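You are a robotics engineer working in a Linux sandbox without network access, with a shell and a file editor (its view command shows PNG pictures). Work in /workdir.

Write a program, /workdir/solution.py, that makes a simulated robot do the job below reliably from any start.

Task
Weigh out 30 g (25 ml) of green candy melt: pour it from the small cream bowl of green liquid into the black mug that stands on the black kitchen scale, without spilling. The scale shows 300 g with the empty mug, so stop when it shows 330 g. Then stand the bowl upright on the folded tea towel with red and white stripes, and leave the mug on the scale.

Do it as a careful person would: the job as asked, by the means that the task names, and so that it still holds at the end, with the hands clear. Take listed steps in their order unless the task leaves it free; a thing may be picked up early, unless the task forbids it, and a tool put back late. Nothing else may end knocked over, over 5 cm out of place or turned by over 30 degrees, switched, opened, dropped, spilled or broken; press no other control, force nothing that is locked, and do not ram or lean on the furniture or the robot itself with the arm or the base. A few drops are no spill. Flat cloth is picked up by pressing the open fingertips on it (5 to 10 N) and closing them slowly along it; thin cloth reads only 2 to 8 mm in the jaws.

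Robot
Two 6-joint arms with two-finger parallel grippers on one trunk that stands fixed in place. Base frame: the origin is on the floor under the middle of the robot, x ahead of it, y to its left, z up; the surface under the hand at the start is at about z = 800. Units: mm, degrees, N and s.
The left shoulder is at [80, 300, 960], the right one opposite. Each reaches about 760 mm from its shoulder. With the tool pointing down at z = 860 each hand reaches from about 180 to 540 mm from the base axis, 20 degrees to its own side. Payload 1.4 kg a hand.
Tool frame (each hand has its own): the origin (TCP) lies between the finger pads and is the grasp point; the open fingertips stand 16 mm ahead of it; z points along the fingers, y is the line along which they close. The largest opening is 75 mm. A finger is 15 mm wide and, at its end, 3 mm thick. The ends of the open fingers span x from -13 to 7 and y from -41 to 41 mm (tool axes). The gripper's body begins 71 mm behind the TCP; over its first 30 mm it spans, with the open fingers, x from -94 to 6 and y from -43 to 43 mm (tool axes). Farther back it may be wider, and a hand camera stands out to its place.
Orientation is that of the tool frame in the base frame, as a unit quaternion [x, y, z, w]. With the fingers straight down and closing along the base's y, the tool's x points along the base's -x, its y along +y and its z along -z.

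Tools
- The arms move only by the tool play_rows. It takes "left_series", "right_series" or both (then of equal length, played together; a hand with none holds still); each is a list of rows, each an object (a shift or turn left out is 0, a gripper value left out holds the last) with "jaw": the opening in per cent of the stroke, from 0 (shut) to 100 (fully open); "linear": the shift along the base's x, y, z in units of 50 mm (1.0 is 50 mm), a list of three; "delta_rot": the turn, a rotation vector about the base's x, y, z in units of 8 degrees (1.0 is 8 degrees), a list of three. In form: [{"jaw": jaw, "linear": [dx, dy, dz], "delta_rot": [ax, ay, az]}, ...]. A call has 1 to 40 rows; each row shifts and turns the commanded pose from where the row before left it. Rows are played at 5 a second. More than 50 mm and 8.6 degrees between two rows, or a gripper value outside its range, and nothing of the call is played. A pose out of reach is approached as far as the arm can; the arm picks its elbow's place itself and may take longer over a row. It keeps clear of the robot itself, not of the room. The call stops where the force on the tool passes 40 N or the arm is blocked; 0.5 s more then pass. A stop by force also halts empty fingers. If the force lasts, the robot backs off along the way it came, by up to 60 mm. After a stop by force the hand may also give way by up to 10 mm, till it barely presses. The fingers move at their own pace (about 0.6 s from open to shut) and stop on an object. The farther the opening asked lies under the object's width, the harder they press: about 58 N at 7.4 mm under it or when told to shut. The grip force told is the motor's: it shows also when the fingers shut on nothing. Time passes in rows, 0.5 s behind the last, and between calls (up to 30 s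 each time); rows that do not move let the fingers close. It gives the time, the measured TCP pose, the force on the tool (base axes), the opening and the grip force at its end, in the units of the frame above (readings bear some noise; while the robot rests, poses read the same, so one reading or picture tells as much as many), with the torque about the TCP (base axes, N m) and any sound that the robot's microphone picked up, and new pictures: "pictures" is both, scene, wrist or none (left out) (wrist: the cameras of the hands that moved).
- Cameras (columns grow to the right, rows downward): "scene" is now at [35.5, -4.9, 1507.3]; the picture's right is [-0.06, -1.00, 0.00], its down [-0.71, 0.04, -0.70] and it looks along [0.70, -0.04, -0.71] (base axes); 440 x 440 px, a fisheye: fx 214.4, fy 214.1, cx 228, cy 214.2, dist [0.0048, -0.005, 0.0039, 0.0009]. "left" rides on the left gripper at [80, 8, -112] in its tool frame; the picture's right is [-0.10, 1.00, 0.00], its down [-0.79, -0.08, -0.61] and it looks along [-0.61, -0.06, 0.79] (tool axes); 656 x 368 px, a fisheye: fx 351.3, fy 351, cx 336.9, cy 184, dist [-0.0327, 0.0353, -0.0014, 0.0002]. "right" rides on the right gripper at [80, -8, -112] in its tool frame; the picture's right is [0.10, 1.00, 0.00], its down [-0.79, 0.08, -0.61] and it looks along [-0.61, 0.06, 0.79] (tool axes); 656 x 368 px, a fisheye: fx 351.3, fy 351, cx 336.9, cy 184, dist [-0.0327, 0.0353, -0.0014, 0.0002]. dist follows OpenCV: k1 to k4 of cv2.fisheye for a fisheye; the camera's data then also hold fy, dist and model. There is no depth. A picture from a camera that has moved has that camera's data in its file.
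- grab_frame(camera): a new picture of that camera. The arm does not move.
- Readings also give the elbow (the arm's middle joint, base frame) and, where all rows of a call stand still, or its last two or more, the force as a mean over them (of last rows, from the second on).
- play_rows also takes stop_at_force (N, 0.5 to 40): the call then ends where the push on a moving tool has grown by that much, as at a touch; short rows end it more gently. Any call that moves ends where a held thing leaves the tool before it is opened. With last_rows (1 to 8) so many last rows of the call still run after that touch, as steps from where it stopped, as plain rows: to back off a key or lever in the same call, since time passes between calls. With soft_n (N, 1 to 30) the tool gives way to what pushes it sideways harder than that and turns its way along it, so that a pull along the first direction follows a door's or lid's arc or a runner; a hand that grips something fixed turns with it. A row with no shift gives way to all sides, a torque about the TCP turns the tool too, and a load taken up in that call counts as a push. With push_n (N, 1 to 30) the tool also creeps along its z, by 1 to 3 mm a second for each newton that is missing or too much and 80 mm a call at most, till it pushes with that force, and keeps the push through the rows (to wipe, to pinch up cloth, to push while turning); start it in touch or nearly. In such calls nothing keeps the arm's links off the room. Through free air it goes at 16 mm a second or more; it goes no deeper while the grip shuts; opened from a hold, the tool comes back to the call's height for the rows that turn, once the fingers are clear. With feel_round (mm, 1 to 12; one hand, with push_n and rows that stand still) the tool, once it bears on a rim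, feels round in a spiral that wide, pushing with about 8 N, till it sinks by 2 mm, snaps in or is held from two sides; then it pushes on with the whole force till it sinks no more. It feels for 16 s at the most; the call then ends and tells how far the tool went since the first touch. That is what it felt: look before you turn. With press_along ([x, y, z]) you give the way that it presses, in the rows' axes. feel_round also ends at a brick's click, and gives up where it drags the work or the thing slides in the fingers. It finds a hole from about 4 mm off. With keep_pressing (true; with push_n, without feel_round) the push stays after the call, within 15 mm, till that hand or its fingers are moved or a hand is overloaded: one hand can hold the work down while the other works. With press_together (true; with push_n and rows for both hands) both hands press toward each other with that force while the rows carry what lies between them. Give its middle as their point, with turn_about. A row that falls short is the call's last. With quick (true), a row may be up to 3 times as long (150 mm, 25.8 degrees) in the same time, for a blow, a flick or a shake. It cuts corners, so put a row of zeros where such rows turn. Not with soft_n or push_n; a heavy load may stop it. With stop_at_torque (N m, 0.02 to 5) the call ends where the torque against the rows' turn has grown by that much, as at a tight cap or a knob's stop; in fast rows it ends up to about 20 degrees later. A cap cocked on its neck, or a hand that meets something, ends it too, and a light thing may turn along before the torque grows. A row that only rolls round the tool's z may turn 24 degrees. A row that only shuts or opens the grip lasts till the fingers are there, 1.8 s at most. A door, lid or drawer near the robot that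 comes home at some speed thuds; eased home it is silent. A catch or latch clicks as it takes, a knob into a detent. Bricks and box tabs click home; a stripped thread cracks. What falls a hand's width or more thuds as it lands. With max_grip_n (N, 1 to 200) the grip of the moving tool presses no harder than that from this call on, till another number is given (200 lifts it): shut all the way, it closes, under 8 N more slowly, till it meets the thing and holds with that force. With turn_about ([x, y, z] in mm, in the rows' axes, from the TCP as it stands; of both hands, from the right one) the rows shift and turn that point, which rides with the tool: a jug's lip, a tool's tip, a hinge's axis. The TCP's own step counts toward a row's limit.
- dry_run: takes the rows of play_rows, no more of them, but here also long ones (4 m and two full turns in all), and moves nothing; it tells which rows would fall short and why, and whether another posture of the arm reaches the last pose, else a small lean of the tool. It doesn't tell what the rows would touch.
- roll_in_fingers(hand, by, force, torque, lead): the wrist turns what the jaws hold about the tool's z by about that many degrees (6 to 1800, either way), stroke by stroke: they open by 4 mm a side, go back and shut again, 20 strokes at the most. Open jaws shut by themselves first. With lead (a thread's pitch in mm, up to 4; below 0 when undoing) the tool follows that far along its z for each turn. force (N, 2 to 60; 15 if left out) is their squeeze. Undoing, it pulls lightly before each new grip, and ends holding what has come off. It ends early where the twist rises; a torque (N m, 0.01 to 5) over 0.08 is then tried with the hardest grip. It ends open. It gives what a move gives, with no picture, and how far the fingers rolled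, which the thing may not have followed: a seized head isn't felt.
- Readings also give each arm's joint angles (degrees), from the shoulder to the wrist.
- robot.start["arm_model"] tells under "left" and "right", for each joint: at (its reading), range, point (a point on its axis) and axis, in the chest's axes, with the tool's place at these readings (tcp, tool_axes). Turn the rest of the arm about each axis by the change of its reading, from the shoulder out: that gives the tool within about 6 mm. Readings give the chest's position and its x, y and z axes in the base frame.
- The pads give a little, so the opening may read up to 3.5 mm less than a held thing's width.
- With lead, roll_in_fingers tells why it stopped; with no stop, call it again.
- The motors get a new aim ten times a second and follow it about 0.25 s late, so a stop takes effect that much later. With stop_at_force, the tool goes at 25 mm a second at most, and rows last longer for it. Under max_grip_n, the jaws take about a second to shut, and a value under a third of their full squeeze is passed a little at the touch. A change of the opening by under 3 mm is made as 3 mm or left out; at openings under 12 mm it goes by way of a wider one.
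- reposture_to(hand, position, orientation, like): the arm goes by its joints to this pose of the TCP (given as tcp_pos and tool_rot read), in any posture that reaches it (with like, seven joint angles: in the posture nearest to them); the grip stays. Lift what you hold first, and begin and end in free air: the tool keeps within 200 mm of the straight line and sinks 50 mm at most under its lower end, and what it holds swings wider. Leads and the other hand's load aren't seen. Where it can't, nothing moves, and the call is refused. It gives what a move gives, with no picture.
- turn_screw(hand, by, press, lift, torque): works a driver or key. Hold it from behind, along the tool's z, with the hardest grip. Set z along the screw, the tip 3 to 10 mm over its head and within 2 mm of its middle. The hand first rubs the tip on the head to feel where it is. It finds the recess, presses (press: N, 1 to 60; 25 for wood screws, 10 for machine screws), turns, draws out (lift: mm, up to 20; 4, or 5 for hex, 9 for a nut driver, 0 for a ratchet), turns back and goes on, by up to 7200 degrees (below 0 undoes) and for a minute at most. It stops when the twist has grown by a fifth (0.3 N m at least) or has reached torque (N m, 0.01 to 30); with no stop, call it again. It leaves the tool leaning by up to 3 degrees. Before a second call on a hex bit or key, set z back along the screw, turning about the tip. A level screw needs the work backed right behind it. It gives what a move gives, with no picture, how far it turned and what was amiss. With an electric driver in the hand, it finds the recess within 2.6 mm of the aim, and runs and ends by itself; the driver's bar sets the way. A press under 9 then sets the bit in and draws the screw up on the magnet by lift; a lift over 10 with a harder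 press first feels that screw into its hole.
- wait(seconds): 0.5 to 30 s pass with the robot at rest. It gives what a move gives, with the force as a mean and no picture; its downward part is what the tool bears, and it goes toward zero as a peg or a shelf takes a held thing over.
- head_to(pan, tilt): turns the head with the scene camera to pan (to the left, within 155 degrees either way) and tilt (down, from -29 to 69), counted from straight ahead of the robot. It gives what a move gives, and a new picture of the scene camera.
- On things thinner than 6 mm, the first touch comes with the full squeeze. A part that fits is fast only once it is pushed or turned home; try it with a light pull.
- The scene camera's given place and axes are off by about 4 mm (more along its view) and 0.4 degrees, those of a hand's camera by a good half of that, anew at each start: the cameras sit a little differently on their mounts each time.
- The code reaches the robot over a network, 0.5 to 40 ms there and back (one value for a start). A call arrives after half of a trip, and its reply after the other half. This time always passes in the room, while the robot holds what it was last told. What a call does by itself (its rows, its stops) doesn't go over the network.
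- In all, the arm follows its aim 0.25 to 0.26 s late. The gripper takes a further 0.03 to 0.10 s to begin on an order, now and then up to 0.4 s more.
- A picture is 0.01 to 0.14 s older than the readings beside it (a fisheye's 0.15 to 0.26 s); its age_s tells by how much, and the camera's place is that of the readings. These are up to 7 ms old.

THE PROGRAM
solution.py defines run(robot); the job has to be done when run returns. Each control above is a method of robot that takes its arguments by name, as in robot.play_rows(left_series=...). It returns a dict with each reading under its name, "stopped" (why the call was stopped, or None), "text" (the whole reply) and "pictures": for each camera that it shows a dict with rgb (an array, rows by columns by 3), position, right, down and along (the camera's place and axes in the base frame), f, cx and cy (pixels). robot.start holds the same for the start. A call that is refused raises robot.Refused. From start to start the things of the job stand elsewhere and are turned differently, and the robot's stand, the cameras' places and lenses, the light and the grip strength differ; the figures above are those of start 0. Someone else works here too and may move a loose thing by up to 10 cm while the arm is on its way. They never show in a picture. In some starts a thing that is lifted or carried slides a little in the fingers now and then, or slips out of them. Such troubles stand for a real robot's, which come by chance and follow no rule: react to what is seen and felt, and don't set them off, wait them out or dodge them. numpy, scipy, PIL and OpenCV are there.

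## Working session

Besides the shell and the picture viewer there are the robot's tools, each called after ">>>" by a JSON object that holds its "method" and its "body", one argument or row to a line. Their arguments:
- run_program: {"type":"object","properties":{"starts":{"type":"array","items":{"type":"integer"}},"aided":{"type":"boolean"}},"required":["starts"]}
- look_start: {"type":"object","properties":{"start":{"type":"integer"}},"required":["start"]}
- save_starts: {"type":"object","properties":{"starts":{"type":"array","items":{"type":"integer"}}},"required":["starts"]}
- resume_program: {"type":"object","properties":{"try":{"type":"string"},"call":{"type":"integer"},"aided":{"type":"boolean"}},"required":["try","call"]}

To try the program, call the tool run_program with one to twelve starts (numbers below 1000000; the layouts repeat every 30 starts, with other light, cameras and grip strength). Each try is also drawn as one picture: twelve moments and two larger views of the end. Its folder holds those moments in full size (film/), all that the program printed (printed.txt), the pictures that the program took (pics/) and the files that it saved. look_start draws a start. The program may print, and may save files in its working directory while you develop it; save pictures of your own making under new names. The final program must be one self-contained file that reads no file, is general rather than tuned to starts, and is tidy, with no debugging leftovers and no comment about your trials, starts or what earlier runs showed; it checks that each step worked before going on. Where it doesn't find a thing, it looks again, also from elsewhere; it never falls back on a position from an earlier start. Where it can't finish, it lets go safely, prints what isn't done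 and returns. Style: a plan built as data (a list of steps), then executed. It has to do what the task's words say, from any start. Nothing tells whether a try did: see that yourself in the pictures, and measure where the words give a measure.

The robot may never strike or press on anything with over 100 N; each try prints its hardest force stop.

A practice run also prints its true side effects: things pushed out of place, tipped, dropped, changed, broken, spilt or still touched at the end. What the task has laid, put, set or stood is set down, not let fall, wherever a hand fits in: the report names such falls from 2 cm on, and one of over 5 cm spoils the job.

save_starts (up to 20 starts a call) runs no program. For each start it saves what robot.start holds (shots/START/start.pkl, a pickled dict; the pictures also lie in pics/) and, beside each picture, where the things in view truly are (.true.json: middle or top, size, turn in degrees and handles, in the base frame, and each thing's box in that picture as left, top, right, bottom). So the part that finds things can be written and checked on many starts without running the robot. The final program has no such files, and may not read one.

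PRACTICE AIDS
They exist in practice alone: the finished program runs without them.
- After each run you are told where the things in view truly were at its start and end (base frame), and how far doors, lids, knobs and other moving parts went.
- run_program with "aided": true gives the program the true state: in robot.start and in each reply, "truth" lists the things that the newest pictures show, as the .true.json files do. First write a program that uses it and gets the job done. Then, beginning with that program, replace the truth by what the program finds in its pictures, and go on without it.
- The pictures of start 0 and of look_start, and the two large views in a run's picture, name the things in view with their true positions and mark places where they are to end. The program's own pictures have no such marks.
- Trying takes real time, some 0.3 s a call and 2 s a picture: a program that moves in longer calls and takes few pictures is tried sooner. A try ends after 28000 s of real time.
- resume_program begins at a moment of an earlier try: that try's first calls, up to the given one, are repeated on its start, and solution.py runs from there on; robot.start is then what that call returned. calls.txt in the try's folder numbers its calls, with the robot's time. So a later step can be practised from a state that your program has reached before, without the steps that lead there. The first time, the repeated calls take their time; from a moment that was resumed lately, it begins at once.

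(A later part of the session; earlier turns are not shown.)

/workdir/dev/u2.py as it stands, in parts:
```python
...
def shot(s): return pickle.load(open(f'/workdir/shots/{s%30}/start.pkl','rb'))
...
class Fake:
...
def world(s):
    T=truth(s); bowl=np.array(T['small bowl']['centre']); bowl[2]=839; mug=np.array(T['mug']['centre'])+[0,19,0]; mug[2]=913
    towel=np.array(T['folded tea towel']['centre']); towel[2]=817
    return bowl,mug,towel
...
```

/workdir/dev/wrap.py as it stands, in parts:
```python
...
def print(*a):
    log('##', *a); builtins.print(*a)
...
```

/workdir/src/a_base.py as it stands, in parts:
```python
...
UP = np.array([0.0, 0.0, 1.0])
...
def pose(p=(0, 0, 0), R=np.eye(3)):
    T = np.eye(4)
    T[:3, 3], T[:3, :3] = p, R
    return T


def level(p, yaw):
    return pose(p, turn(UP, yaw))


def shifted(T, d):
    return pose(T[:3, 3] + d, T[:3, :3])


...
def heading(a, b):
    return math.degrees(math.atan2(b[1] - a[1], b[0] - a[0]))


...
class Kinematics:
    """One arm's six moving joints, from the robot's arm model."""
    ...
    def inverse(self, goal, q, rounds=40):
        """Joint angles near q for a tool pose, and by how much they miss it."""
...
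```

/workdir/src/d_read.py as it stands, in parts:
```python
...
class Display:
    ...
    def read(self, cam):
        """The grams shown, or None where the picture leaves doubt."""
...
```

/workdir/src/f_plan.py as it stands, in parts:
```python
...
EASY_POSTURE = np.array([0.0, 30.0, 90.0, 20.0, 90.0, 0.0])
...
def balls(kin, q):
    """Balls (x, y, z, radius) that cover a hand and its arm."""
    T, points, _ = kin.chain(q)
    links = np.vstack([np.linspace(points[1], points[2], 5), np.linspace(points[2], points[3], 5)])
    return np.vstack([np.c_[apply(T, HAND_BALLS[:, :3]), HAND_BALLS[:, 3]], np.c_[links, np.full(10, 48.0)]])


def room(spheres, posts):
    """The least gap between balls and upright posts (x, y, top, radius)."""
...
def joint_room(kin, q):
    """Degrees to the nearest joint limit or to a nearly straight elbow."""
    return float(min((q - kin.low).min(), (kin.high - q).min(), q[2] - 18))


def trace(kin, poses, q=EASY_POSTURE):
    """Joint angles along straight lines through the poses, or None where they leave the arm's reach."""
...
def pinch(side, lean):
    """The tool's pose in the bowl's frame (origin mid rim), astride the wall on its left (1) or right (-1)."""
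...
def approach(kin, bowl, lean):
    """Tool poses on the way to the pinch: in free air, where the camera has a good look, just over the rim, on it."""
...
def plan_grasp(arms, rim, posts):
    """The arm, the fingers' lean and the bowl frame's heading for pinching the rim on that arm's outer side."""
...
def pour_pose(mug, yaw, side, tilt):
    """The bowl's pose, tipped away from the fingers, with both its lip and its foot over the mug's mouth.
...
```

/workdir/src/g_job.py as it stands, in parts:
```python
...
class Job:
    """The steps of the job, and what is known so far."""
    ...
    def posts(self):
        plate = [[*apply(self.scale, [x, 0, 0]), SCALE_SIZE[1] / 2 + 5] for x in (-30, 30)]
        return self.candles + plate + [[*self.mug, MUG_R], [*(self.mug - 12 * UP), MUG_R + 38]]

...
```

```bash
cd /workdir; cat src/b_see.py src/c_scene.py src/d_read.py
```

```text
# ---------------------------------------------------------------- outlines in a hand's picture

FINGER = np.array([[-44.5, 0, -40.5], [-6.5, 0, 14.4], [6.8, 0, 14],
                   [6.8, 2.5, 13.1], [6.8, 7.2, -13.4], [6.8, 21.1, -46.5]])


def sample(img, uv):
    uv = np.asarray(uv, np.float32)
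    flat = uv.reshape(-1, uv.shape[-2], 2)
    out = cv2.remap(img, flat[..., 0], flat[..., 1], cv2.INTER_LINEAR, borderMode=cv2.BORDER_REPLICATE)
    return out.reshape(uv.shape[:-1] + img.shape[2:])


def log_colour(rgb, blur=0.7):
    return np.log(cv2.GaussianBlur(rgb.astype(np.float32), (0, 0), blur) + 12)


def edge_layers(rgb):
    """Log red, green and blue, a greenness that is freed of the room's colour cast, and smoothness."""
    colour = log_colour(rgb)
    green = colour[..., 1] - colour[..., 0]
    green = green - np.median(green[rgb.max(2) > 40]) - 0.3
    yellow = (rgb[..., 0] > 150) & (rgb[..., 1] > 130)
    green = np.where(yellow, np.minimum(green, -0.1), green)
    rough = cv2.GaussianBlur(np.hypot(*np.gradient(colour.mean(2))), (0, 0), 2)
    return np.dstack([colour, green, np.clip(1.6 - rough / 0.06, 0.1, 1)]).astype(np.float32)


def fingers(width):
    """The corners of both fingers in the tool frame."""
    return [FINGER * [1, s, 1] + [0, s * width / 2, 0] for s in (-1, 1)]


def camera_shift(cam, width):
    """How far a hand's camera, given in the tool frame, sits off its place, from the fingers' outline."""
    points, ways = [], []
    for corners in fingers(width):
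        for a, b, n in zip(corners, corners[1:], (12, 3, 1, 8, 9)):
            points += [a + (i + 0.5) / n * (b - a) for i in range(n)]
            ways += [unit(b - a)] * n
    points = np.array(points)
    t = cam.project(points + 0.1 * np.array(ways)) - cam.project(points)
    normals = np.c_[t[:, 1], -t[:, 0]] / np.linalg.norm(t, axis=1)[:, None]
    best = np.zeros(3)
    for step, count, blur, half in ((0.8, 9, 1.3, 2.0), (0.25, 5, 0.7, 1.0)):
        g = np.arange(-count, count + 1) * step
        grid = best + np.stack(np.meshgrid(g, g, 1.4 * g), -1).reshape(-1, 3)
        img = np.sqrt(cv2.GaussianBlur(cam.rgb.astype(np.float32), (0, 0), blur))
        uv = cam.project(points - grid[:, None])
        edge = np.linalg.norm(sample(img, uv + half * normals) - sample(img, uv - half * normals), axis=-1)
        best = grid[(np.sqrt(edge).mean(1) - 0.0004 * (grid ** 2).sum(1)).argmax()]
    return best


def rim_contour(eye, radius, tube, sign):
    """Points and normals of a round rim's outer (sign 1) or inner (-1) outline, and how near each is to the eye."""
    middle, out = circle(radius, -tube), circle(1.0)
    normals = np.cross(np.cross(UP, out), middle - eye)
    normals *= -sign / np.linalg.norm(normals, axis=1)[:, None]
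    return middle + tube * normals, normals, (out @ eye) / np.hypot(*eye[:2])


def belly_contour(eye, flank):
    """Points and normals of the outline of the bowl's outer wall on one flank (1 or -1)."""
    radii, heights = BOWL_PROFILE.T
    z = np.linspace(heights[0] - 1, heights[-1] + 0.5, 30)
    r, slope = np.interp(-z, -heights, radii), np.interp(-z, -heights, np.gradient(radii, heights))
    cosine = (r + slope * (eye[2] - z)) / np.hypot(*eye[:2])
    z, r, slope, cosine = (v[abs(cosine) < 1] for v in (z, r, slope, cosine))
    a = math.atan2(eye[1], eye[0]) + flank * np.arccos(cosine)
    normals = np.c_[np.cos(a), np.sin(a), -slope] / np.hypot(1, slope)[:, None]
    return np.c_[r * np.cos(a), r * np.sin(a), z], normals


def any_edge(inside, outside, deep):
    return 0.8 * np.linalg.norm((inside - outside)[..., :3], axis=-1)


def wall_edge(inside, outside, deep):
    return np.minimum(any_edge(inside, outside, deep), 0.8) * deep[..., 4] ** 2


def bright_edge(inside, outside, deep):
    return 1.3 * (inside - outside)[..., :3].mean(-1)


def edge_to_green(inside, outside, deep):
    return 0.8 * (outside - inside)[..., 3] + 0.4 * (inside - outside)[..., 0]


def bowl_outline(eye):
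    """The bowl's outline, seen from eye in its frame, as parts of (points, normals, kind of edge)."""
    parts = [(*belly_contour(eye, flank), wall_edge) for flank in (-1, 1)]
    points, normals, near = rim_contour(eye, BOWL_R - 1.3, 1.3, -1)
    if eye[2] < 0.06 * np.linalg.norm(eye):
        return parts + [(points[near > 0.35], normals[near > 0.35], wall_edge)]
    parts.append((points[near > 0.25], normals[near > 0.25], edge_to_green))
    points, normals, near = rim_contour(eye, BOWL_R - 1.3, 1.3, 1)
    return parts + [(points[near < 0.25], normals[near < 0.25], bright_edge)]


def mug_outline(eye):
    points, normals, near = rim_contour(eye, MUG_R - 1.6, 1.0, 1)
    return [(points[near > 0.1], normals[near > 0.1], bright_edge),
            (points[near < 0.1], normals[near < 0.1], any_edge),
            (*rim_contour(eye, MUG_R - 1.6, 1.0, -1)[:2], bright_edge)]


def drawn(cam, T, outline):
    """An outline's parts at pose T as (points, their pixels, normals in the picture, kind of edge)."""
    for points, normals, kind in outline(apply(np.linalg.inv(T), cam.p)):
        if len(points):
            uv = cam.project(apply(T, points))
            n = cam.project(apply(T, points + 0.1 * normals)) - uv
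            yield points, uv, n / (np.linalg.norm(n, axis=1)[:, None] + 1e-12), kind


def edge_strength(cam, layers, uv, n, kind, half):
    return kind(*(sample(layers, uv + d * n) for d in (-half, half, -7))) * sample(cam.free, uv)


def search_outline(cam, layers, T, outline, span):
    """The likeliest places of an outline within span of T."""
    layers = cv2.GaussianBlur(layers, (0, 0), 1.2)
    away, middle = np.linalg.norm(T[:3, 3] - cam.p), cam.project(T[:3, 3])
    pixels = span / away * cam.f[0]
    s = np.linspace(-pixels, pixels, 2 * math.ceil(pixels / 2.5) + 1)
    grid = np.stack(np.meshgrid(s, s), -1).reshape(-1, 2)
    found = []
    for far in away * np.exp(np.linspace(-span, span, 2 * math.ceil(span / away / 0.035) + 1) / away):
        score = sum(np.clip(edge_strength(cam, layers, uv[::2] + grid[:, None], n[::2], kind, 2.0), -0.2, 0.5).sum(1)
                    for _, uv, n, kind in drawn(cam, pose(cam.p + cam.rays(middle) * far, T[:3, :3]), outline))
        found.append((score.max(), pose(cam.p + cam.rays(middle + grid[score.argmax()]) * far, T[:3, :3])))
    return [M for _, M in sorted(found, key=lambda f: -f[0])[:4]]


def fit_outline(cam, layers, T, outline, prior):
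    """The pose near T at which a round thing's outline lies best on the edges, and how well its parts do."""
    def moved(x):
        return pose(T[:3, 3] + x[:3], from_rotvec(T[:3, :2] @ x[3:]) @ T[:3, :3])

    def miss(M):
        return ((cam.project(apply(M, points)) - edges) * normals).sum(1)

    for reach in (7, 5, 3, 2.5):
        s, parts = np.arange(-reach, reach + 0.01, 0.25), []
        for points, uv, n, kind in drawn(cam, T, outline):
            e = edge_strength(cam, layers, uv[:, None] + s[:, None] * n[:, None], n[:, None], kind, 1.0)
            k = (e * np.exp(-0.5 * (s / reach) ** 2)).argmax(1)
            seen = sample(cam.free, uv) > 0.9
            parts.append((points, uv + s[k, None] * n, n, np.clip(e[np.arange(len(k)), k] / 0.4, 0, 1) * seen, seen))
        points, edges, normals, weight, seen = map(np.concatenate, zip(*parts))
        for _ in range(4):
            trust = weight / np.hypot(1, 4 * miss(T) / reach)
            here, *near = (np.r_[trust * miss(M), prior(M)] for M in [T, *map(moved, 0.01 * np.eye(5))])
            T = moved(np.linalg.lstsq((near - here).T / 0.01, -here, rcond=None)[0])
    good = np.minimum(2 * weight, 1) * np.exp(-0.5 * miss(T) ** 2)
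    cuts = np.cumsum([len(part[0]) for part in parts])[:-1]
    shares = [g.sum() / max(v.sum(), 0.7 * len(v)) for g, v in zip(np.split(good, cuts), np.split(seen, cuts))]
    return T, float(np.prod(shares) ** (1 / len(shares)))


def shows_green(cam, bowl):
    """Whether the opening of a bowl at this pose looks green."""
    spots = np.vstack([circle(r, 0.0, 12) for r in (8, 16, 24)])
    return np.mean(sample(edge_layers(cam.rgb), cam.project(apply(bowl, spots)))[:, 3] > -0.1) > 0.5


def locate(cam, T, outline, span, tilt=2.0):
    """Pose and fit (0 to 1) of a round thing expected within span of T and tilted from it by about tilt."""
    def prior(M):
        return np.r_[np.degrees(M[:3, 2] - T[:3, 2]) / tilt, 2 * (M[:3, 3] - T[:3, 3]) / span]

    layers = edge_layers(cam.rgb)
    fits = [fit_outline(cam, layers, M, outline, prior) for M in [T] + search_outline(cam, layers, T, outline, span)]
    return max(fits, key=lambda f: f[1] - 0.005 * (prior(f[0]) ** 2).sum())


# ---------------------------------------------------------------- things in the scene picture

class Map:
    """A scene picture drawn from above, as if all in it lay at one height. Rows run along x, columns along y."""
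    CELL, CORNER, SHAPE = 2.0, np.array([100.0, -600.0]), (450, 600)

    def __init__(self, cam, z):
        xy = np.moveaxis(np.indices(self.SHAPE), 0, -1) * self.CELL + self.CORNER
        self.points = np.dstack([xy, np.full(self.SHAPE, z)])
        self.colour = sample(log_colour(cam.rgb, 0.5), cam.project(self.points))
        self.light = self.colour.mean(2)
        red = self.colour[..., 0] - self.colour[..., 1]
        self.red = red - np.median(red[self.light > np.median(self.light)])

    def offsets(self, reach):
        n = round(reach / self.CELL)
        return np.mgrid[-n:n + 1, -n:n + 1] * self.CELL

    def peak(self, score):
        cell = np.unravel_index(score.argmax(), self.SHAPE)
        return float(score[cell]), self.points[cell]

    def within(self, middle, reach):
        return np.linalg.norm(self.points[..., :2] - middle[:2], axis=-1) < reach

    def stripes(self):
        return cv2.morphologyEx((self.red > 0.3).astype(np.uint8), cv2.MORPH_OPEN, np.ones((3, 3))) > 0


def blobs(mask):
    count, labels = cv2.connectedComponents(mask.astype(np.uint8))
    return [labels == i for i in range(1, count)]


def mean_over(img, mask):
    return cv2.filter2D(img, -1, (mask / mask.sum()).astype(np.float32))


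def find_towel(cam):
    """Pose of the middle of the top of the red-striped square, or None."""
    top = Map(cam, TABLE + TOWEL_H)
    stripes = top.stripes()
    whole = cv2.morphologyEx(stripes.astype(np.uint8), cv2.MORPH_CLOSE, np.ones((13, 13)))
    for blob in sorted(blobs(whole), key=np.sum, reverse=True):
        middle, sides, yaw = cv2.minAreaRect(top.points[blob, :2].astype(np.float32))
        share = stripes[blob].sum() * top.CELL ** 2 / TOWEL_SIDE ** 2
        if 0.75 * TOWEL_SIDE < min(sides) and max(sides) < 1.15 * TOWEL_SIDE and 0.25 < share < 0.8:
            return level([*middle, TABLE + TOWEL_H], yaw)
    return None


def towel_has_moved(cam, towel):
    """Whether red stripes show beside the place where the towel lay."""
    top = Map(cam, towel[2, 3])
    red = top.points[top.stripes() & top.within(towel[:3, 3], 200)]
    beside = np.abs(apply(np.linalg.inv(towel), red)).max(1) > TOWEL_SIDE / 2 + 12
    return beside.sum() * top.CELL ** 2 > 600


def find_scale(cam):
    """Pose of the middle of the dark plate whose light display lies towards its -x, or None."""
    top, found = Map(cam, TABLE + SCALE_H), []
    for yaw in range(-30, 31, 5):
        u, v = np.tensordot(turn(UP, -yaw)[:2, :2], top.offsets(150), 1)
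        plate = np.maximum(abs(u) - SCALE_SIZE[0] / 2, abs(v) - SCALE_SIZE[1] / 2)
        face = np.maximum(abs(u - DISPLAY_X) - DISPLAY_SIZE[0] / 2, abs(v) - DISPLAY_SIZE[1] / 2)
        lit = mean_over(top.light, face < 0) - mean_over(top.light, abs(face - 6) < 6)
        edge = mean_over(top.light, (abs(plate - 6) < 6) & (u < 20))
        edge -= mean_over(top.light, (abs(plate + 6) < 6) & (u < 20))
        found.append((*top.peak(np.minimum(lit, edge) + 0.2 * (lit + edge)), yaw))
    score, middle, yaw = max(found, key=lambda f: f[0])
    return level(middle, yaw) if score > 0.6 else None


def find_mug(cam, scale):
    """Middle of the mug's light rim over the scale, or None."""
    top = Map(cam, scale[2, 3] + MUG_H)
    r = np.hypot(*top.offsets(52))
    near = np.tensordot(unit((cam.p - scale[:3, 3])[:2]), top.offsets(52), 1) > 0.2 * r
    rim, inside, outside = abs(r - MUG_R + 2) < 2.5, abs(r - MUG_R + 10) < 3, abs(r - MUG_R - 6) < 3
    line = mean_over(top.light, rim) - mean_over(top.light, inside | outside)
    step = mean_over(top.light, (rim | inside) & near) - mean_over(top.light, outside & near)
    score, middle = top.peak((line + 0.3 * step) * top.within(scale[:3, 3], 100))
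    return middle if score > 0.33 else None


def find_bowl(cam, ground, middle, reach):
    """Middle of the rim of a bowl of green that stands at height ground within reach of middle, or None."""
    top = Map(cam, ground + BOWL_H)
    r = np.hypot(*top.offsets(56))
    green = np.clip(-top.red / 0.35, 0, 1) * (top.colour[..., 1] < math.log(190))
    disc = mean_over(green, r < BOWL_R - 6) - mean_over(green, abs(r - BOWL_R - 5) < 4)
    shading = mean_over(top.light ** 2, r < BOWL_R - 14) - mean_over(top.light, r < BOWL_R - 14) ** 2
    score, rim = top.peak((disc - np.sqrt(abs(shading))) * top.within(middle, reach))
    return rim if score > 0.45 else None


def find_candles(cam):
    """The glowing candles as upright posts (x, y, top, radius)."""
    rgb, posts = cam.rgb.astype(float), []
    for blob in blobs((rgb[..., :2].min(2) > 150) & (rgb[..., 2] < 0.3 * rgb[..., 1])):
        if blob.sum() > 80:
            ground = cam.on_level(np.argwhere(blob)[:, ::-1], TABLE)[:, :2] - cam.p[:2]
            near, far = np.percentile(np.linalg.norm(ground, axis=1), [0.5, 99.5])
            height = (cam.p[2] - TABLE) * (1 - (near + 1.6 * CANDLE_R) / far)
            posts.append([*(cam.p[:2] + (near + CANDLE_R) * unit(ground.mean(0))), TABLE + height, CANDLE_R])
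    return posts


# ---------------------------------------------------------------- the scale's display

# The digits 0 to 9 and the letter g, one character for each square mm.
GLYPHS = """
....--..... .....-..... ....--..... ....--..... ........... ...------.. ....---.... ..-------.. ....--..... ....--..... ............
..+####+... ...+###.... .-+####+-.. .-+####+-.. .....+##+.. .+#######+. ..-#####-.. -########+- .-+#####-.. ..+####+-.. ............
.+######+.. .+#####.... -########-. -########-. ....+###+.. -########+. .-#######+. -#########. -########+. .########.. ............
-##+..+##-. -######.... +##+..+##+. +##+..+##+. ...-####+.. -##+....... .###-.-##+. .--...-##+. -##+..-##+. -##+..+##+. ............
+##-..-##+. -+-.+##.... -+-...-##+. -+-...-##+. ...#####+.. -##-....... -##-....... ......+##-. +##-...##+. +##....###. .-+###++##-.
+##....##+. ....+##.... ......-##+. ......+##-. ..+#+-##+.. -##++++-... +##-....... .....+##-.. -##-..-##+. +##....+##. -#########+.
+##....###. ....###.... .....-###-. ...-++##-.. .-##..+#+.. -#######+-. +#######+.. ....-###... .-##++##+.. +##-..-###- +##+-.-###-.
+##....###. ....###.... ....-###+.. ...+###+... .##-..+#+.. +###++###+. +####+###+. ....+##-... .-######-.. +###--+###- ###-...+##-.
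+##....###. ....###.... ...+###+... ...-++##+.. +#+...+#+.. .--...-###- +##-..-###. ...-##+.... -###+-+##-. .+########. ###....-##-.
+##....##+. ....###.... ..+##+-.... ......+##+. ##+--+###-. .......+##- +##....###- ...###-.... +##-...###- ..----+###. ###....-##-.
+##-..-##+. ....###.... .+##+...... ---....###- ##########+ .......+##- +##....+##. ..-###..... ##+....+##- .......##+. ###....+##-.
-##+..+##-. ....###.... -##+....... ###...-###. -++++####+- +#+-..-###. -##+...##+. ..-##+..... +##....###- -++...-##-. +##-..-###-.
.###++##+.. -+++###+++. ####++++++. +###++###-. .....-##+.. +###++###+. .###++###-. ..+##+..... -##+-+###+. -###++###.. -###++####-.
.-######-.. +#########- ##########- .+######+.. .....-##+.. .+######+.. .-######+.. ..+##+..... .+######+.. .+######-.. .-########-.
...-++-.... .---------. ----------. ..--++-.... ......--... ..---+-.... ...--+-.... ..---...... ..-+++-.... ..--++-.... ...--..-##-.
........... ........... ........... ........... ........... ........... ........... ........... ........... ........... .--....+##-.
........... ........... ........... ........... ........... ........... ........... ........... ........... ........... -###+-+##+..
........... ........... ........... ........... ........... ........... ........... ........... ........... ........... .+######+-..
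"""
FACE = (144, 68)


def ink(glyph, left):
    """A glyph as it lies on the display's face, which is drawn at 2 px a mm with 5 mm of border."""
    cells = np.float32([[".-+#".index(c) / 3 for c in row.split()[glyph]] for row in GLYPHS.strip().splitlines()])
    return cv2.warpAffine(cells, np.float32([[2, 0, 2 * left + 0.5], [0, 2, 14.5]]), FACE)


def contrast(img):
    detail = img - cv2.GaussianBlur(img, (0, 0), 6)
    return detail / np.sqrt(cv2.GaussianBlur(detail * detail, (0, 0), 9) + 1e-6)


class Display:
    """Finds the scale's display in a hand's picture and reads its three digits."""

    def __init__(self, frame):
        self.frame, self.warp = frame, None
        self.blank = np.full(FACE[::-1], 0.15, np.float32)
        self.blank[10:58, 10:134] = 1
        self.blank -= ink(10, 49.75)
        self.digits = np.array([[ink(d, 10 + 11.2 * k) for d in range(10)] for k in range(3)])
        self.typical = cv2.GaussianBlur(self.blank - self.digits[0, 3] - self.digits[1:].mean(1).sum(0), (0, 0), 1.5)

    def pixels(self, cam, warp, size):
        uv = np.stack([*np.meshgrid(np.arange(size[0]), np.arange(size[1])), np.ones(size[::-1])], -1) @ warp.T
        return cam.project(apply(self.frame, np.stack([-uv[..., 1], -uv[..., 0], 0 * uv[..., 0]], -1)))

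    def find(self, cam, grey):
        wide = np.array([[1.0, 0, -120], [0, 1.0, -100]])
        top = np.log(cv2.GaussianBlur(sample(grey, self.pixels(cam, wide, (240, 200))), (0, 0), 0.8) + 10)
        found = []
        for size, angle in itertools.product((0.88, 0.94, 1.0, 1.07, 1.14), range(-12, 13, 4)):
            M = cv2.getRotationMatrix2D((72, 34), angle, size / 2) + [[0, 0, -36], [0, 0, -17]]
            look = cv2.warpAffine(self.typical, M, (72, 34), borderMode=cv2.BORDER_REPLICATE)
            _, score, _, at = cv2.minMaxLoc(cv2.matchTemplate(top, look, cv2.TM_CCOEFF_NORMED))
            found.append((score, M + np.c_[np.zeros((2, 2)), at + wide[:, 2]]))
        return max(found, key=lambda f: f[0])[1]

    def settle(self, cam, grey, warp):
        face = cv2.GaussianBlur(sample(grey, self.pixels(cam, warp, FACE)), (0, 0), 1.0)
        try:
            score, step = cv2.findTransformECC(contrast(self.typical), contrast(face), np.eye(2, 3, dtype=np.float32),
                                               cv2.MOTION_AFFINE, (3, 25, 1e-3), None, 3)
        except cv2.error:
            return warp, 0.0
        return warp @ np.vstack([step, [0, 0, 1]]), score

    def read(self, cam):
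        """The grams shown, or None where the picture leaves doubt."""
        grey = cam.rgb.astype(np.float32).mean(2)
        score = 0.0
        if self.warp is not None:
            warp, score = self.settle(cam, grey, self.warp)
        if score < 0.75:
            warp, score = self.settle(cam, grey, self.settle(cam, grey, self.find(cam, grey))[0])
        if score < 0.6:
            return None
        self.warp = warp
        uv = self.pixels(cam, warp, FACE)
        face = sample(grey, uv)
        J = np.c_[uv[34, 50] - uv[34, 49], uv[35, 49] - uv[34, 49]]
        offsets = np.stack(np.meshgrid(np.arange(-7, 8), np.arange(-7, 8)), -1) @ J.T
        tries = []
        for blur in (0.7, 1.05, 1.5):
            kernel = np.exp(-0.5 * (offsets ** 2).sum(-1) / blur ** 2).astype(np.float32)
            kernel /= kernel.sum()
            seen = cv2.GaussianBlur(face, (0, 0), 0.8)
            parts = [d.mean(0) for d in self.digits]
            fits = [None] * 3
            for k in (0, 2, 1, 2):
                x = round(20 + 22.4 * k)
                rest = self.blank - sum(parts[j] for j in range(3) if j != k)
                fits[k] = np.array([self.match(seen, rest - d, kernel, x) for d in self.digits[k]])
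                parts[k] = self.digits[k, fits[k].argmax()]
            tries.append(np.array(fits))
        fits = max(tries, key=lambda f: f.max(1).sum())
        second, best = np.sort(fits)[:, -2:].T
        if best.min() < 0.6 or ((1 - best) / (1 - second)).max() > 0.9:
            return None
        return int(fits.argmax(1) @ [100, 10, 1])

    @staticmethod
    def match(seen, drawn, kernel, x):
        look = cv2.filter2D(drawn[5:55, x - 8:x + 30], -1, kernel)[8:-9, 8:-9]
        return cv2.matchTemplate(seen[12:47, x - 2:x + 23], look, cv2.TM_CCOEFF_NORMED).max()
```

```bash
cd /workdir; cat dev/u2.py; cat dev/build.sh; ls runs; time python3 dev/t11.py $(seq 0 29)
```

```text
import pickle, json, glob, sys, os
for f in sorted(glob.glob('/workdir/src/[a-z]_*.py')): exec(compile(open(f).read(),f,'exec'))
np.set_printoptions(precision=1, suppress=True, linewidth=170)
def shot(s): return pickle.load(open(f'/workdir/shots/{s%30}/start.pkl','rb'))
def truth(s):
    t={}
    for c in ['scene','left','right']:
        for x in json.load(open(f'/workdir/shots/{s%30}/pics/000_{c}.true.json'))['things']: t[x['name']]=x
    return t
def loadpic(f):
    d=json.load(open(f.replace('.png','.json'))); d['rgb']=cv2.imread(f)[...,::-1].copy(); return d
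def rep(run,n): return pickle.load(open(f'/workdir/runs/{run}/rep{n:03d}.pkl','rb'))
def sheet(ims,cols,sc=1.0,out='/workdir/v/m.png',gamma=1.0):
    h=max(i.shape[0] for i in ims); w=max(i.shape[1] for i in ims)
    ims=[cv2.copyMakeBorder(np.ascontiguousarray(i),0,h-i.shape[0],0,w-i.shape[1],cv2.BORDER_CONSTANT) for i in ims]
    while len(ims)%cols: ims.append(ims[0]*0)
    m=np.vstack([np.hstack(ims[i:i+cols]) for i in range(0,len(ims),cols)])
    m=(255*(m/255.)**gamma).astype(np.uint8)
    cv2.imwrite(out,cv2.resize(m,None,fx=sc,fy=sc,interpolation=cv2.INTER_AREA if sc<1 else cv2.INTER_CUBIC)[...,::-1])
def draw_fit(cam,T,outline,half=(110,80),z=2,text=''):
    c=cam.project(T[:3,3]-10*T[:3,2])
    M=np.array([[z,0,z*(half[0]-c[0])],[0,z,z*(half[1]-c[1])]])
    im=cv2.warpAffine(cam.rgb,M,(2*half[0]*z,2*half[1]*z),flags=cv2.INTER_CUBIC)
    for _,uv,n,k in drawn(cam,T,outline):
        for p,g in zip(uv,sample(cam.free,uv)>0.9):
            x=M@[p[0],p[1],1]; cv2.circle(im,(int(round(x[0])),int(round(x[1]))),1,(0,255,255) if g else (255,0,255),-1)
    cv2.putText(im,text,(3,14),0,0.5,(255,255,255),1)
    return im
if os.path.exists('/workdir/v/m.png'): os.remove('/workdir/v/m.png')
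class Fake:
    def __init__(s,st): s.start=st
def world(s):
    T=truth(s); bowl=np.array(T['small bowl']['centre']); bowl[2]=839; mug=np.array(T['mug']['centre'])+[0,19,0]; mug[2]=913
    towel=np.array(T['folded tea towel']['centre']); towel[2]=817
    return bowl,mug,towel
def rpose(r,h): return pose(r[h+'_tcp_pos'],Rot.from_quat(r[h+'_tool_rot']).as_matrix())
_m={}
def oldcam(run,n):
    r=rep(run,n); h=[k for k in r['pictures']][0]; s=int(run.split('start')[1]); st=shot(s)
    if (run,h) not in _m:
        lens=Camera(loadpic(f'/workdir/runs/{run}/pics/000_{h}.png')); mount=np.linalg.inv(rpose(st,h))@pose(lens.p,lens.R)
        mount[:3,3]+=camera_shift(lens.placed(mount),st[h+'_width']); _m[run,h]=lens,mount
    lens,mount=_m[run,h]; P=rpose(r,h); cam=lens.placed(P@mount); cam.rgb=r['pictures'][h]['rgb']
    for f in fingers(r[h+'_width']): cam.hide_behind(apply(P,f))
    return cam,P,r
#!/bin/bash
cd /workdir; cat src/[a-z]_*.py $@ > solution.py; python3 -c "import ast;ast.parse(open('solution.py').read())"; wc -l solution.py
003_start0
004_start0
005_start0
005_start12
005_start2
005_start20
006_start1
007_start1
007_start14
008_start1
009_start1
010_start1
011_start1
012_start1
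012_start12
012_start2
012_start20
013_start12
013_start2
0 left 58 sw 30 pour 10 set -10 vis 1.00 path 52 swing 174 set 157 view 230 35 t 0.7 1.2
1 left 48 sw 30 pour 10 set 10 vis 1.00 path 52 swing 194 set 212 view 290 35 t 0.5 1.1
2 right 38 sw -30 pour -10 set -20 vis 1.00 path 52 swing 92 set 106 view 290 35 t 0.5 1.4
3 right 48 sw -30 pour -10 set -20 vis 1.00 path 52 swing 97 set 100 view 290 35 t 0.5 1.3
4 left 56 sw 30 pour 10 set -20 vis 1.00 path 52 swing 157 set 173 view 230 35 t 0.6 1.1
5 left 56 sw 20 pour 10 set 20 vis 1.00 path 52 swing 149 set 166 view 210 35 t 0.5 1.2
6 right 44 sw -30 pour -10 set -50 vis 1.00 path 52 swing 94 set 60 view 290 35 t 0.5 1.4
7 left 58 sw 30 pour 10 set -10 vis 1.00 path 52 swing 152 set 261 view 230 35 t 0.6 1.1
8 FAIL found no way to tip the bowl over the mug
9 right 38 sw -40 pour -10 set -60 vis 1.00 path 45 swing 93 set 54 view 290 35 t 0.5 1.4
10 right 38 sw -40 pour -10 set -20 vis 1.00 path 51 swing 83 set 93 view 290 35 t 0.5 1.4
11 left 44 sw 30 pour 10 set 20 vis 1.00 path 52 swing 189 set 141 view 230 35 t 0.5 1.1
12 left 62 sw 30 pour 10 set -10 vis 1.00 path None swing 148 set 142 view 230 35 t 0.6 1.1
13 left 48 sw 30 pour 10 set 20 vis 1.00 path 43 swing 143 set 235 view 230 35 t 0.6 1.1
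14 left 38 sw 40 pour 10 set 10 vis 1.00 path None swing 196 set 268 view 260 35 t 0.5 1.1
15 left 40 sw 30 pour 10 set 20 vis 1.00 path 52 swing 167 set 193 view 260 35 t 0.4 1.2
16 left 42 sw 30 pour 10 set 20 vis 1.00 path 52 swing 190 set 130 view 230 35 t 0.5 1.1
17 FAIL found no way to tip the bowl over the mug
18 right 34 sw -40 pour -10 set -20 vis 1.00 path 28 swing 88 set 105 view 290 35 t 0.5 1.3
19 left 54 sw 30 pour 10 set 20 vis 1.00 path 52 swing 158 set 248 view 210 35 t 0.5 1.2
20 FAIL found no way to reach the bowl
21 left 48 sw 30 pour 10 set -10 vis 1.00 path 52 swing 142 set 259 view 230 35 t 0.5 1.2
22 left 38 sw 30 pour 10 set 20 vis 1.00 path 52 swing 161 set 215 view 260 35 t 0.4 1.3
23 left 46 sw 30 pour 10 set 10 vis 1.00 path 52 swing 170 set 175 view 230 35 t 0.6 1.2
24 left 46 sw 30 pour 10 set -10 vis 1.00 path 52 swing 167 set 166 view 260 35 t 0.6 1.3
25 right 48 sw -40 pour -10 set -20 vis 1.00 path 51 swing 87 set 93 view 290 35 t 0.6 1.4
26 left 38 sw 30 pour 10 set 10 vis 1.00 path 52 swing 214 set 223 view 290 35 t 0.4 1.1
27 left 38 sw 30 pour 10 set 20 vis 1.00 path 52 swing 219 set 196 view 260 35 t 0.5 1.2
28 FAIL found no way to see the scale's display
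29 left 38 sw 30 pour 10 set 20 vis 1.00 path 52 swing 225 set 135 view 290 35 t 0.5 1.2
real	0m59.372s
user	0m59.206s
sys	0m0.488s
```

```bash
cd /workdir; cat > dev/t12.py <<'E'
exec(open('/workdir/dev/u2.py').read())
for s in range(30):
    b,m,t=world(s); print(s,b[:2],m[:2],t[:2], 'dL %.0f dR %.0f'%(np.linalg.norm(b[:2]-[80,300]),np.linalg.norm(b[:2]-[80,-300])),'mug dL %.0f dR %.0f'%(np.linalg.norm(m[:2]-[80,300]),np.linalg.norm(m[:2]-[80,-300])))
k=Kinematics(shot(0),'left'); print(k.low,k.high,k.points,k.axes)
E
python3 dev/t12.py
```

```text
0 [723.   9.] [ 403. -149.] [365.  89.] dL 706 dR 713 mug dL 553 dR 357
1 [710.  47.] [ 403. -149.] [381. 138.] dL 679 dR 719 mug dL 553 dR 357
2 [650. -77.] [ 353. -249.] [300.  51.] dL 683 dR 612 mug dL 613 dR 278
3 [691.  -7.] [ 403. -199.] [360. 101.] dL 684 dR 678 mug dL 594 dR 338
4 [762. 140.] [453. -49.] [380. 205.] dL 701 dR 812 mug dL 511 dR 450
5 [ 646. -113.] [ 453. -199.] [380.  43.] dL 701 dR 596 mug dL 623 dR 386
6 [708. -76.] [ 403. -249.] [328. -41.] dL 732 dR 667 mug dL 637 dR 327
7 [765. 131.] [453. -49.] [429. 288.] dL 706 dR 809 mug dL 511 dR 450
8 [619. -37.] [ 453. -199.] [413. 118.] dL 636 dR 600 mug dL 623 dR 386
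9 [653. -96.] [ 353. -249.] [319. -26.] dL 697 dR 608 mug dL 613 dR 278
10 [674. -85.] [ 353. -249.] [280.  33.] dL 708 dR 632 mug dL 613 dR 278
11 [690.  28.] [ 403. -149.] [321.  66.] dL 668 dR 693 mug dL 553 dR 357
12 [755.  48.] [453. -99.] [393. 124.] dL 721 dR 759 mug dL 546 dR 424
13 [691.   8.] [503. -99.] [435. 210.] dL 677 dR 684 mug dL 581 dR 468
14 [685.  58.] [ 403. -149.] [357. 195.] dL 652 dR 703 mug dL 553 dR 357
15 [ 587. -118.] [ 353. -199.] [311.  70.] dL 657 dR 539 mug dL 569 dR 291
16 [711. 107.] [453. -99.] [381. 103.] dL 660 dR 751 mug dL 546 dR 424
17 [614. -52.] [ 353. -249.] [316.  77.] dL 640 dR 589 mug dL 613 dR 278
18 [ 681. -119.] [ 453. -199.] [423. 101.] dL 733 dR 628 mug dL 623 dR 386
19 [ 652. -100.] [ 453. -199.] [412. 124.] dL 698 dR 606 mug dL 623 dR 386
20 [741. -69.] [ 503. -149.] [466.  80.] dL 757 dR 700 mug dL 617 dR 449
21 [652. -64.] [ 403. -149.] [354. 189.] dL 678 dR 619 mug dL 553 dR 357
22 [612. -50.] [ 403. -149.] [366. 140.] dL 637 dR 588 mug dL 553 dR 357
23 [736. 156.] [453. -49.] [399. 200.] dL 672 dR 799 mug dL 511 dR 450
24 [707.  62.] [403. -99.] [334. 147.] dL 671 dR 724 mug dL 513 dR 380
25 [710. -46.] [ 403. -199.] [318.  82.] dL 719 dR 679 mug dL 594 dR 338
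26 [595.  45.] [ 403. -149.] [320. 150.] dL 575 dR 620 mug dL 553 dR 357
27 [673.  61.] [ 403. -149.] [370. 121.] dL 639 dR 694 mug dL 553 dR 357
28 [709. -42.] [ 453. -249.] [425.  85.] dL 716 dR 680 mug dL 664 dR 376
29 [667.  72.] [ 403. -149.] [347.  60.] dL 630 dR 695 mug dL 553 dR 357
[-148.  -88.    2.  -88.    2. -118.] [173. 118. 175.  88. 178. 118.] [[  60.1  300.   919.3]
 [  80.1  299.9  960.2]
 [ 198.6  299.3 1196.1]
 [ 440.9  298.1 1126.2]
 [ 480.7  297.9 1052.3]
 [ 441.3  297.9 1016.9]] [[ 0.  0. -1.]
 [ 0.  1.  0.]
 [ 0.  1.  0.]
 [ 0.  1.  0.]
 [ 1. -0.  0.]
 [-0.  0.  1.]]
```

View /workdir/start0/pics/000_scene.png

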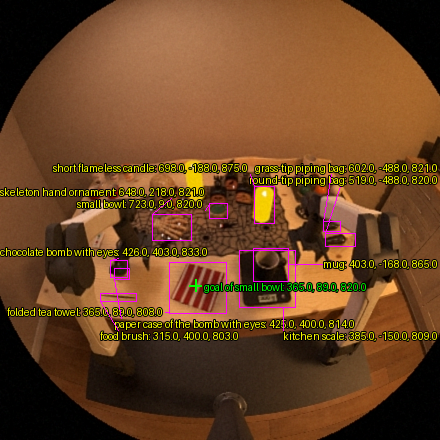

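```bash
cd /workdir; cat > dev/t13.py <<'E'
exec(open('/workdir/dev/u2.py').read())
def setup(s):
    st=shot(s); j=Job(Fake(st)); bowl,mug,towel=world(s); j.mug=mug; j.scale=pose(mug+[-18,-1,-95]); j.candles=[[mug[0]+295,mug[1]-39,950,38],[mug[0]+456,mug[1]+264,988,38]]
    return j,bowl,mug,towel
for s in (8,17,15,5):
    j,bowl,mug,towel=setup(s); arm,lean,yaw=plan_grasp(j.arms,bowl,j.posts()); kin=arm.kin; print(s,arm.hand,lean)
    for lean in (30,38,44,50):
      grip=pinch(kin.side,lean)
      for swing in (-20,0,20,40):
        y=heading(kin.shoulder,mug)+kin.side*swing; q=EASY_POSTURE; out=[]
        for B in [shifted(pour_pose(mug,y,kin.side,0),50*UP)]+[pour_pose(mug,y,kin.side,t) for t in (0,20,40,50,65)]:
            q,m=kin.inverse(B@grip,q); out.append('%.0f/%.0f/%.0f'%(m,q[2],joint_room(kin,q)))
        print('  ',lean,swing,out)
E
python3 dev/t13.py
```

```text
8 left 38
   30 -20 ['136/22/4', '118/22/4', '93/22/4', '59/22/4', '41/22/4', '14/22/4']
   30 0 ['92/22/4', '72/22/4', '71/22/4', '66/22/4', '62/22/4', '56/22/4']
   30 20 ['52/26/8', '31/26/8', '57/26/8', '82/26/8', '93/26/8', '111/26/8']
   30 40 ['23/31/13', '3/9/-9', '58/9/-9', '100/9/-9', '114/9/-9', '142/9/-9']
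   38 -20 ['106/23/5', '88/23/5', '64/23/5', '32/23/5', '13/23/5', '0/43/25']
   38 0 ['58/27/9', '39/27/9', '39/27/9', '33/27/9', '29/27/9', '22/27/9']
   38 20 ['20/31/13', '0/16/-2', '28/22/4', '52/22/4', '62/22/4', '77/22/4']
   38 40 ['0/16/-2', '0/49/31', '33/9/-9', '81/9/-9', '104/9/-9', '125/9/-9']
   44 -20 ['83/26/8', '65/26/8', '42/26/8', '11/26/8', '0/35/17', '0/57/39']
   44 0 ['33/30/12', '15/30/12', '15/30/12', '10/30/12', '7/11/-7', '0/4/-14']
   44 20 ['0/22/4', '0/49/31', '4/19/1', '28/22/4', '37/22/4', '50/22/4']
   44 40 ['0/46/28', '0/61/43', '12/22/4', '61/22/4', '84/22/4', '109/22/4']
   50 -20 ['57/30/12', '41/30/12', '20/30/12', '0/36/18', '0/52/34', '0/67/49']
   50 0 ['14/7/-11', '550/2/-16', '576/2/-16', '571/2/-16', '562/2/-16', '542/2/-16']
   50 20 ['0/49/31', '0/63/45', '0/46/28', '2/17/-1', '13/22/4', '24/22/4']
   50 40 ['0/59/41', '0/71/53', '0/37/19', '38/2/-16', '59/2/-16', '90/2/-16']
17 left 38
   30 -20 ['114/31/13', '96/31/13', '73/31/13', '43/31/13', '26/31/13', '0/14/-4']
   30 0 ['81/22/4', '61/22/4', '61/22/4', '55/22/4', '52/22/4', '46/22/4']
   30 20 ['42/2/-16', '21/2/-16', '47/2/-16', '72/2/-16', '83/2/-16', '101/2/-16']
   30 40 ['18/9/-9', '111/2/-16', '46/2/-16', '79/2/-16', '97/2/-16', '131/2/-16']
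   38 -20 ['97/2/-16', '77/2/-16', '52/2/-16', '20/2/-16', '0/14/-4', '559/2/-16']
   38 0 ['49/2/-16', '29/2/-16', '29/2/-16', '23/2/-16', '19/2/-16', '12/2/-16']
   38 20 ['14/9/-9', '526/2/-16', '533/2/-16', '512/2/-16', '494/2/-16', '462/2/-16']
   38 40 ['0/38/20', '0/57/39', '21/22/4', '68/22/4', '82/22/4', '110/22/4']
   44 -20 ['73/2/-16', '55/2/-16', '32/2/-16', '0/6/-12', '581/2/-16', '571/2/-16']
   44 0 ['27/6/-12', '4/3/-15', '5/2/-16', '0/6/-12', '171/2/-16', '525/2/-16']
   44 20 ['0/39/21', '0/57/39', '0/34/16', '18/12/-6', '26/12/-6', '37/12/-6']
   44 40 ['0/54/36', '0/67/49', '0/19/1', '51/22/4', '74/22/4', '96/22/4']
   50 -20 ['51/3/-15', '33/3/-15', '12/3/-15', '591/2/-16', '593/2/-16', '585/2/-16']
   50 0 ['1/14/-4', '0/46/28', '0/46/28', '0/50/32', '0/53/35', '0/58/40']
   50 20 ['0/57/39', '0/69/51', '0/55/37', '0/36/18', '0/14/-4', '14/22/4']
   50 40 ['0/65/47', '0/76/58', '0/48/30', '29/8/-10', '50/8/-10', '81/8/-10']
15 left 40
   30 -20 ['82/32/14', '64/32/14', '40/32/14', '11/32/14', '0/34/16', '0/58/40']
   30 0 ['47/2/-16', '26/2/-16', '25/2/-16', '20/2/-16', '16/2/-16', '11/2/-16']
   30 20 ['9/2/-16', '492/2/-16', '505/2/-16', '487/2/-16', '468/2/-16', '436/2/-16']
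   30 40 ['0/46/27', '0/63/41', '10/23/5', '51/23/5', '75/23/5', '117/23/5']
   38 -20 ['63/2/-16', '43/2/-16', '18/2/-16', '551/2/-16', '549/2/-16', '535/2/-16']
   38 0 ['16/2/-16', '94/2/-16', '104/2/-16', '527/2/-16', '513/2/-16', '484/2/-16']
   38 20 ['0/49/31', '0/65/47', '0/47/29', '5/3/-15', '17/3/-15', '33/3/-15']
   38 40 ['0/63/42', '0/76/54', '0/43/25', '30/3/-15', '49/3/-15', '85/3/-15']
   44 -20 ['40/2/-16', '21/2/-16', '37/2/-16', '562/2/-16', '561/2/-16', '551/2/-16']
   44 0 ['0/36/18', '0/55/37', '0/55/37', '0/59/41', '0/62/44', '0/66/47']
   44 20 ['0/64/46', '0/76/58', '0/63/45', '0/47/29', '0/37/19', '5/3/-15']
   44 40 ['0/73/52', '0/84/63', '0/58/39', '17/22/4', '33/22/4', '64/22/4']
   50 -20 ['18/4/-14', '10/2/-16', '548/2/-16', '573/2/-16', '572/2/-16', '566/2/-16']
   50 0 ['0/57/39', '0/69/51', '0/69/51', '0/72/54', '0/74/56', '0/77/51']
   50 20 ['0/75/57', '0/85/67', '0/75/57', '0/64/46', '0/58/40', '0/50/32']
   50 40 ['0/81/61', '0/91/69', '0/70/51', '0/35/17', '16/2/-16', '46/2/-16']
5 left 56
   30 -20 ['136/22/4', '118/22/4', '93/22/4', '59/22/4', '41/22/4', '14/22/4']
   30 0 ['91/22/4', '72/22/4', '71/22/4', '66/22/4', '62/22/4', '56/22/4']
   30 20 ['51/26/8', '31/26/8', '57/26/8', '82/26/8', '93/26/8', '111/26/8']
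   30 40 ['23/31/13', '2/9/-9', '58/9/-9', '100/9/-9', '114/9/-9', '142/9/-9']
   38 -20 ['106/23/5', '88/23/5', '64/23/5', '31/23/5', '13/23/5', '0/43/25']
   38 0 ['58/27/9', '39/27/9', '39/27/9', '33/27/9', '29/27/9', '22/27/9']
   38 20 ['20/31/13', '0/18/-0', '28/22/4', '52/22/4', '62/22/4', '77/22/4']
   38 40 ['0/18/-0', '0/49/31', '32/9/-9', '81/9/-9', '104/9/-9', '125/9/-9']
   44 -20 ['83/26/8', '65/26/8', '42/26/8', '11/26/8', '0/35/17', '0/58/40']
   44 0 ['33/30/12', '15/30/12', '15/30/12', '10/30/12', '7/11/-7', '0/3/-15']
   44 20 ['0/23/5', '0/49/31', '3/20/2', '28/22/4', '37/22/4', '50/22/4']
   44 40 ['0/46/28', '0/61/43', '12/22/4', '61/22/4', '84/22/4', '108/22/4']
   50 -20 ['57/30/12', '40/30/12', '20/30/12', '0/36/18', '0/52/34', '0/67/49']
   50 0 ['14/6/-12', '550/2/-16', '575/2/-16', '571/2/-16', '562/2/-16', '542/2/-16']
   50 20 ['0/50/32', '0/63/45', '0/46/28', '1/17/-1', '13/22/4', '24/22/4']
   50 40 ['0/59/41', '0/71/53', '0/37/19', '37/2/-16', '59/2/-16', '90/2/-16']
```

```bash
cd /workdir; cat > dev/t14.py <<'E'
exec(open('/workdir/dev/t13.py').read().split('for s in (8')[0])
for s in (20,18,28):
    j,bowl,mug,towel=setup(s); posts=j.posts(); print(s)
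    for arm in j.arms:
      for swing in (0,10,20,30,40,50,60):
        o=[]
        for lean in (40,48,52,56,60,64,68):
            yaw=heading(arm.kin.shoulder,bowl)+arm.kin.side*swing
            poses=approach(arm.kin,level(bowl,yaw),lean); path=trace(arm.kin,[shifted(T,8*UP) for T in poses])
            if path: o.append('%d: q%.0f '%(lean,path[-1][2])+'/'.join('%.0f'%min(room(balls(arm.kin,q),[p]) for q in path) for p in (posts[0],posts[4],posts[5])))
        if o: print('  ',arm.hand,swing,o)
E
python3 dev/t14.py
```

```text
20
   right 0 ['64: q32 4/-25/-35', '68: q40 8/-30/-41']
   right 10 ['60: q37 17/-31/-41', '64: q45 22/-29/-36', '68: q50 23/-32/-41']
   right 20 ['56: q35 28/-27/-34', '60: q44 34/-30/-40', '64: q51 33/-31/-37', '68: q55 31/-34/-43']
   right 30 ['52: q23 39/-10/-23', '56: q38 41/-11/-23', '60: q46 40/-12/-23', '64: q51 39/-11/-35', '68: q55 36/-12/-36']
   right 40 ['56: q35 49/11/-17', '60: q43 48/11/-18', '64: q48 46/11/-23', '68: q51 44/10/-25']
   right 50 ['60: q30 57/26/-1', '64: q36 55/23/-4', '68: q40 53/18/-7']
18
   left 20 ['68: q26 98/112/74']
   left 30 ['68: q27 101/88/50']
   right 0 ['48: q52 -4/-8/-15', '52: q61 2/-21/-27', '56: q68 8/-27/-34', '60: q73 13/-30/-41', '64: q78 18/-28/-40', '68: q81 22/-31/-41']
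   right 10 ['40: q42 -1/-8/-11', '48: q62 12/-20/-26', '52: q69 19/-23/-27', '56: q75 25/-27/-34', '60: q79 31/-31/-41', '64: q83 34/-33/-45', '68: q86 34/-34/-43']
   right 20 ['40: q52 15/-7/-11', '48: q68 29/-13/-23', '52: q74 36/-24/-27', '56: q79 42/-24/-34', '60: q83 42/-24/-42', '64: q86 41/-25/-37', '68: q88 39/-23/-43']
   right 30 ['40: q57 31/4/-7', '48: q71 45/-2/-14', '52: q76 51/-2/-22', '56: q80 51/-1/-21', '60: q84 49/1/-22', '64: q86 48/1/-30', '68: q88 45/1/-30']
   right 40 ['40: q59 47/23/5', '48: q71 61/22/-3', '52: q75 60/23/-7', '56: q79 59/23/-9', '60: q82 58/24/-9', '64: q84 56/19/-12', '68: q86 53/15/-14']
   right 50 ['40: q58 61/39/23', '48: q68 70/31/17', '52: q71 70/28/12', '56: q74 69/26/9', '60: q77 67/21/9', '64: q79 65/14/3', '68: q81 63/9/-4']
   right 60 ['40: q53 69/37/20', '48: q60 80/31/13', '52: q63 79/29/10', '56: q66 78/23/8', '60: q68 77/16/3', '64: q70 75/10/-5', '68: q71 72/4/-12']
28
   left 10 ['64: q30 216/249/211', '68: q38 215/246/208']
   left 20 ['60: q28 219/225/187', '64: q39 219/223/185', '68: q44 218/221/183']
   left 30 ['60: q32 218/199/161', '64: q40 218/197/159', '68: q45 217/197/159']
   left 40 ['60: q24 215/173/135', '64: q34 215/173/135', '68: q39 214/174/136']
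   right 0 ['56: q31 83/33/8', '60: q43 83/29/6', '64: q51 84/27/4', '68: q56 85/25/2']
   right 10 ['52: q34 88/53/21', '56: q46 89/50/19', '60: q54 91/48/17', '64: q59 93/46/15', '68: q63 95/43/14']
   right 20 ['48: q30 93/76/43', '52: q44 96/75/41', '56: q53 99/73/38', '60: q59 102/69/37', '64: q63 106/61/35', '68: q66 108/52/34']
   right 30 ['48: q38 104/88/66', '52: q48 108/90/65', '56: q55 113/85/63', '60: q60 117/79/61', '64: q64 121/72/59', '68: q66 124/64/49']
   right 40 ['48: q38 117/95/77', '52: q46 123/99/73', '56: q53 128/94/69', '60: q57 133/90/65', '64: q61 137/85/62', '68: q63 141/79/59']
   right 50 ['48: q29 132/97/80', '52: q39 138/102/77', '56: q45 144/101/74', '60: q50 150/97/71', '64: q53 153/94/65', '68: q56 151/90/59']
   right 60 ['56: q23 161/98/78', '60: q31 162/104/72', '64: q36 160/101/67', '68: q39 158/94/61']
```

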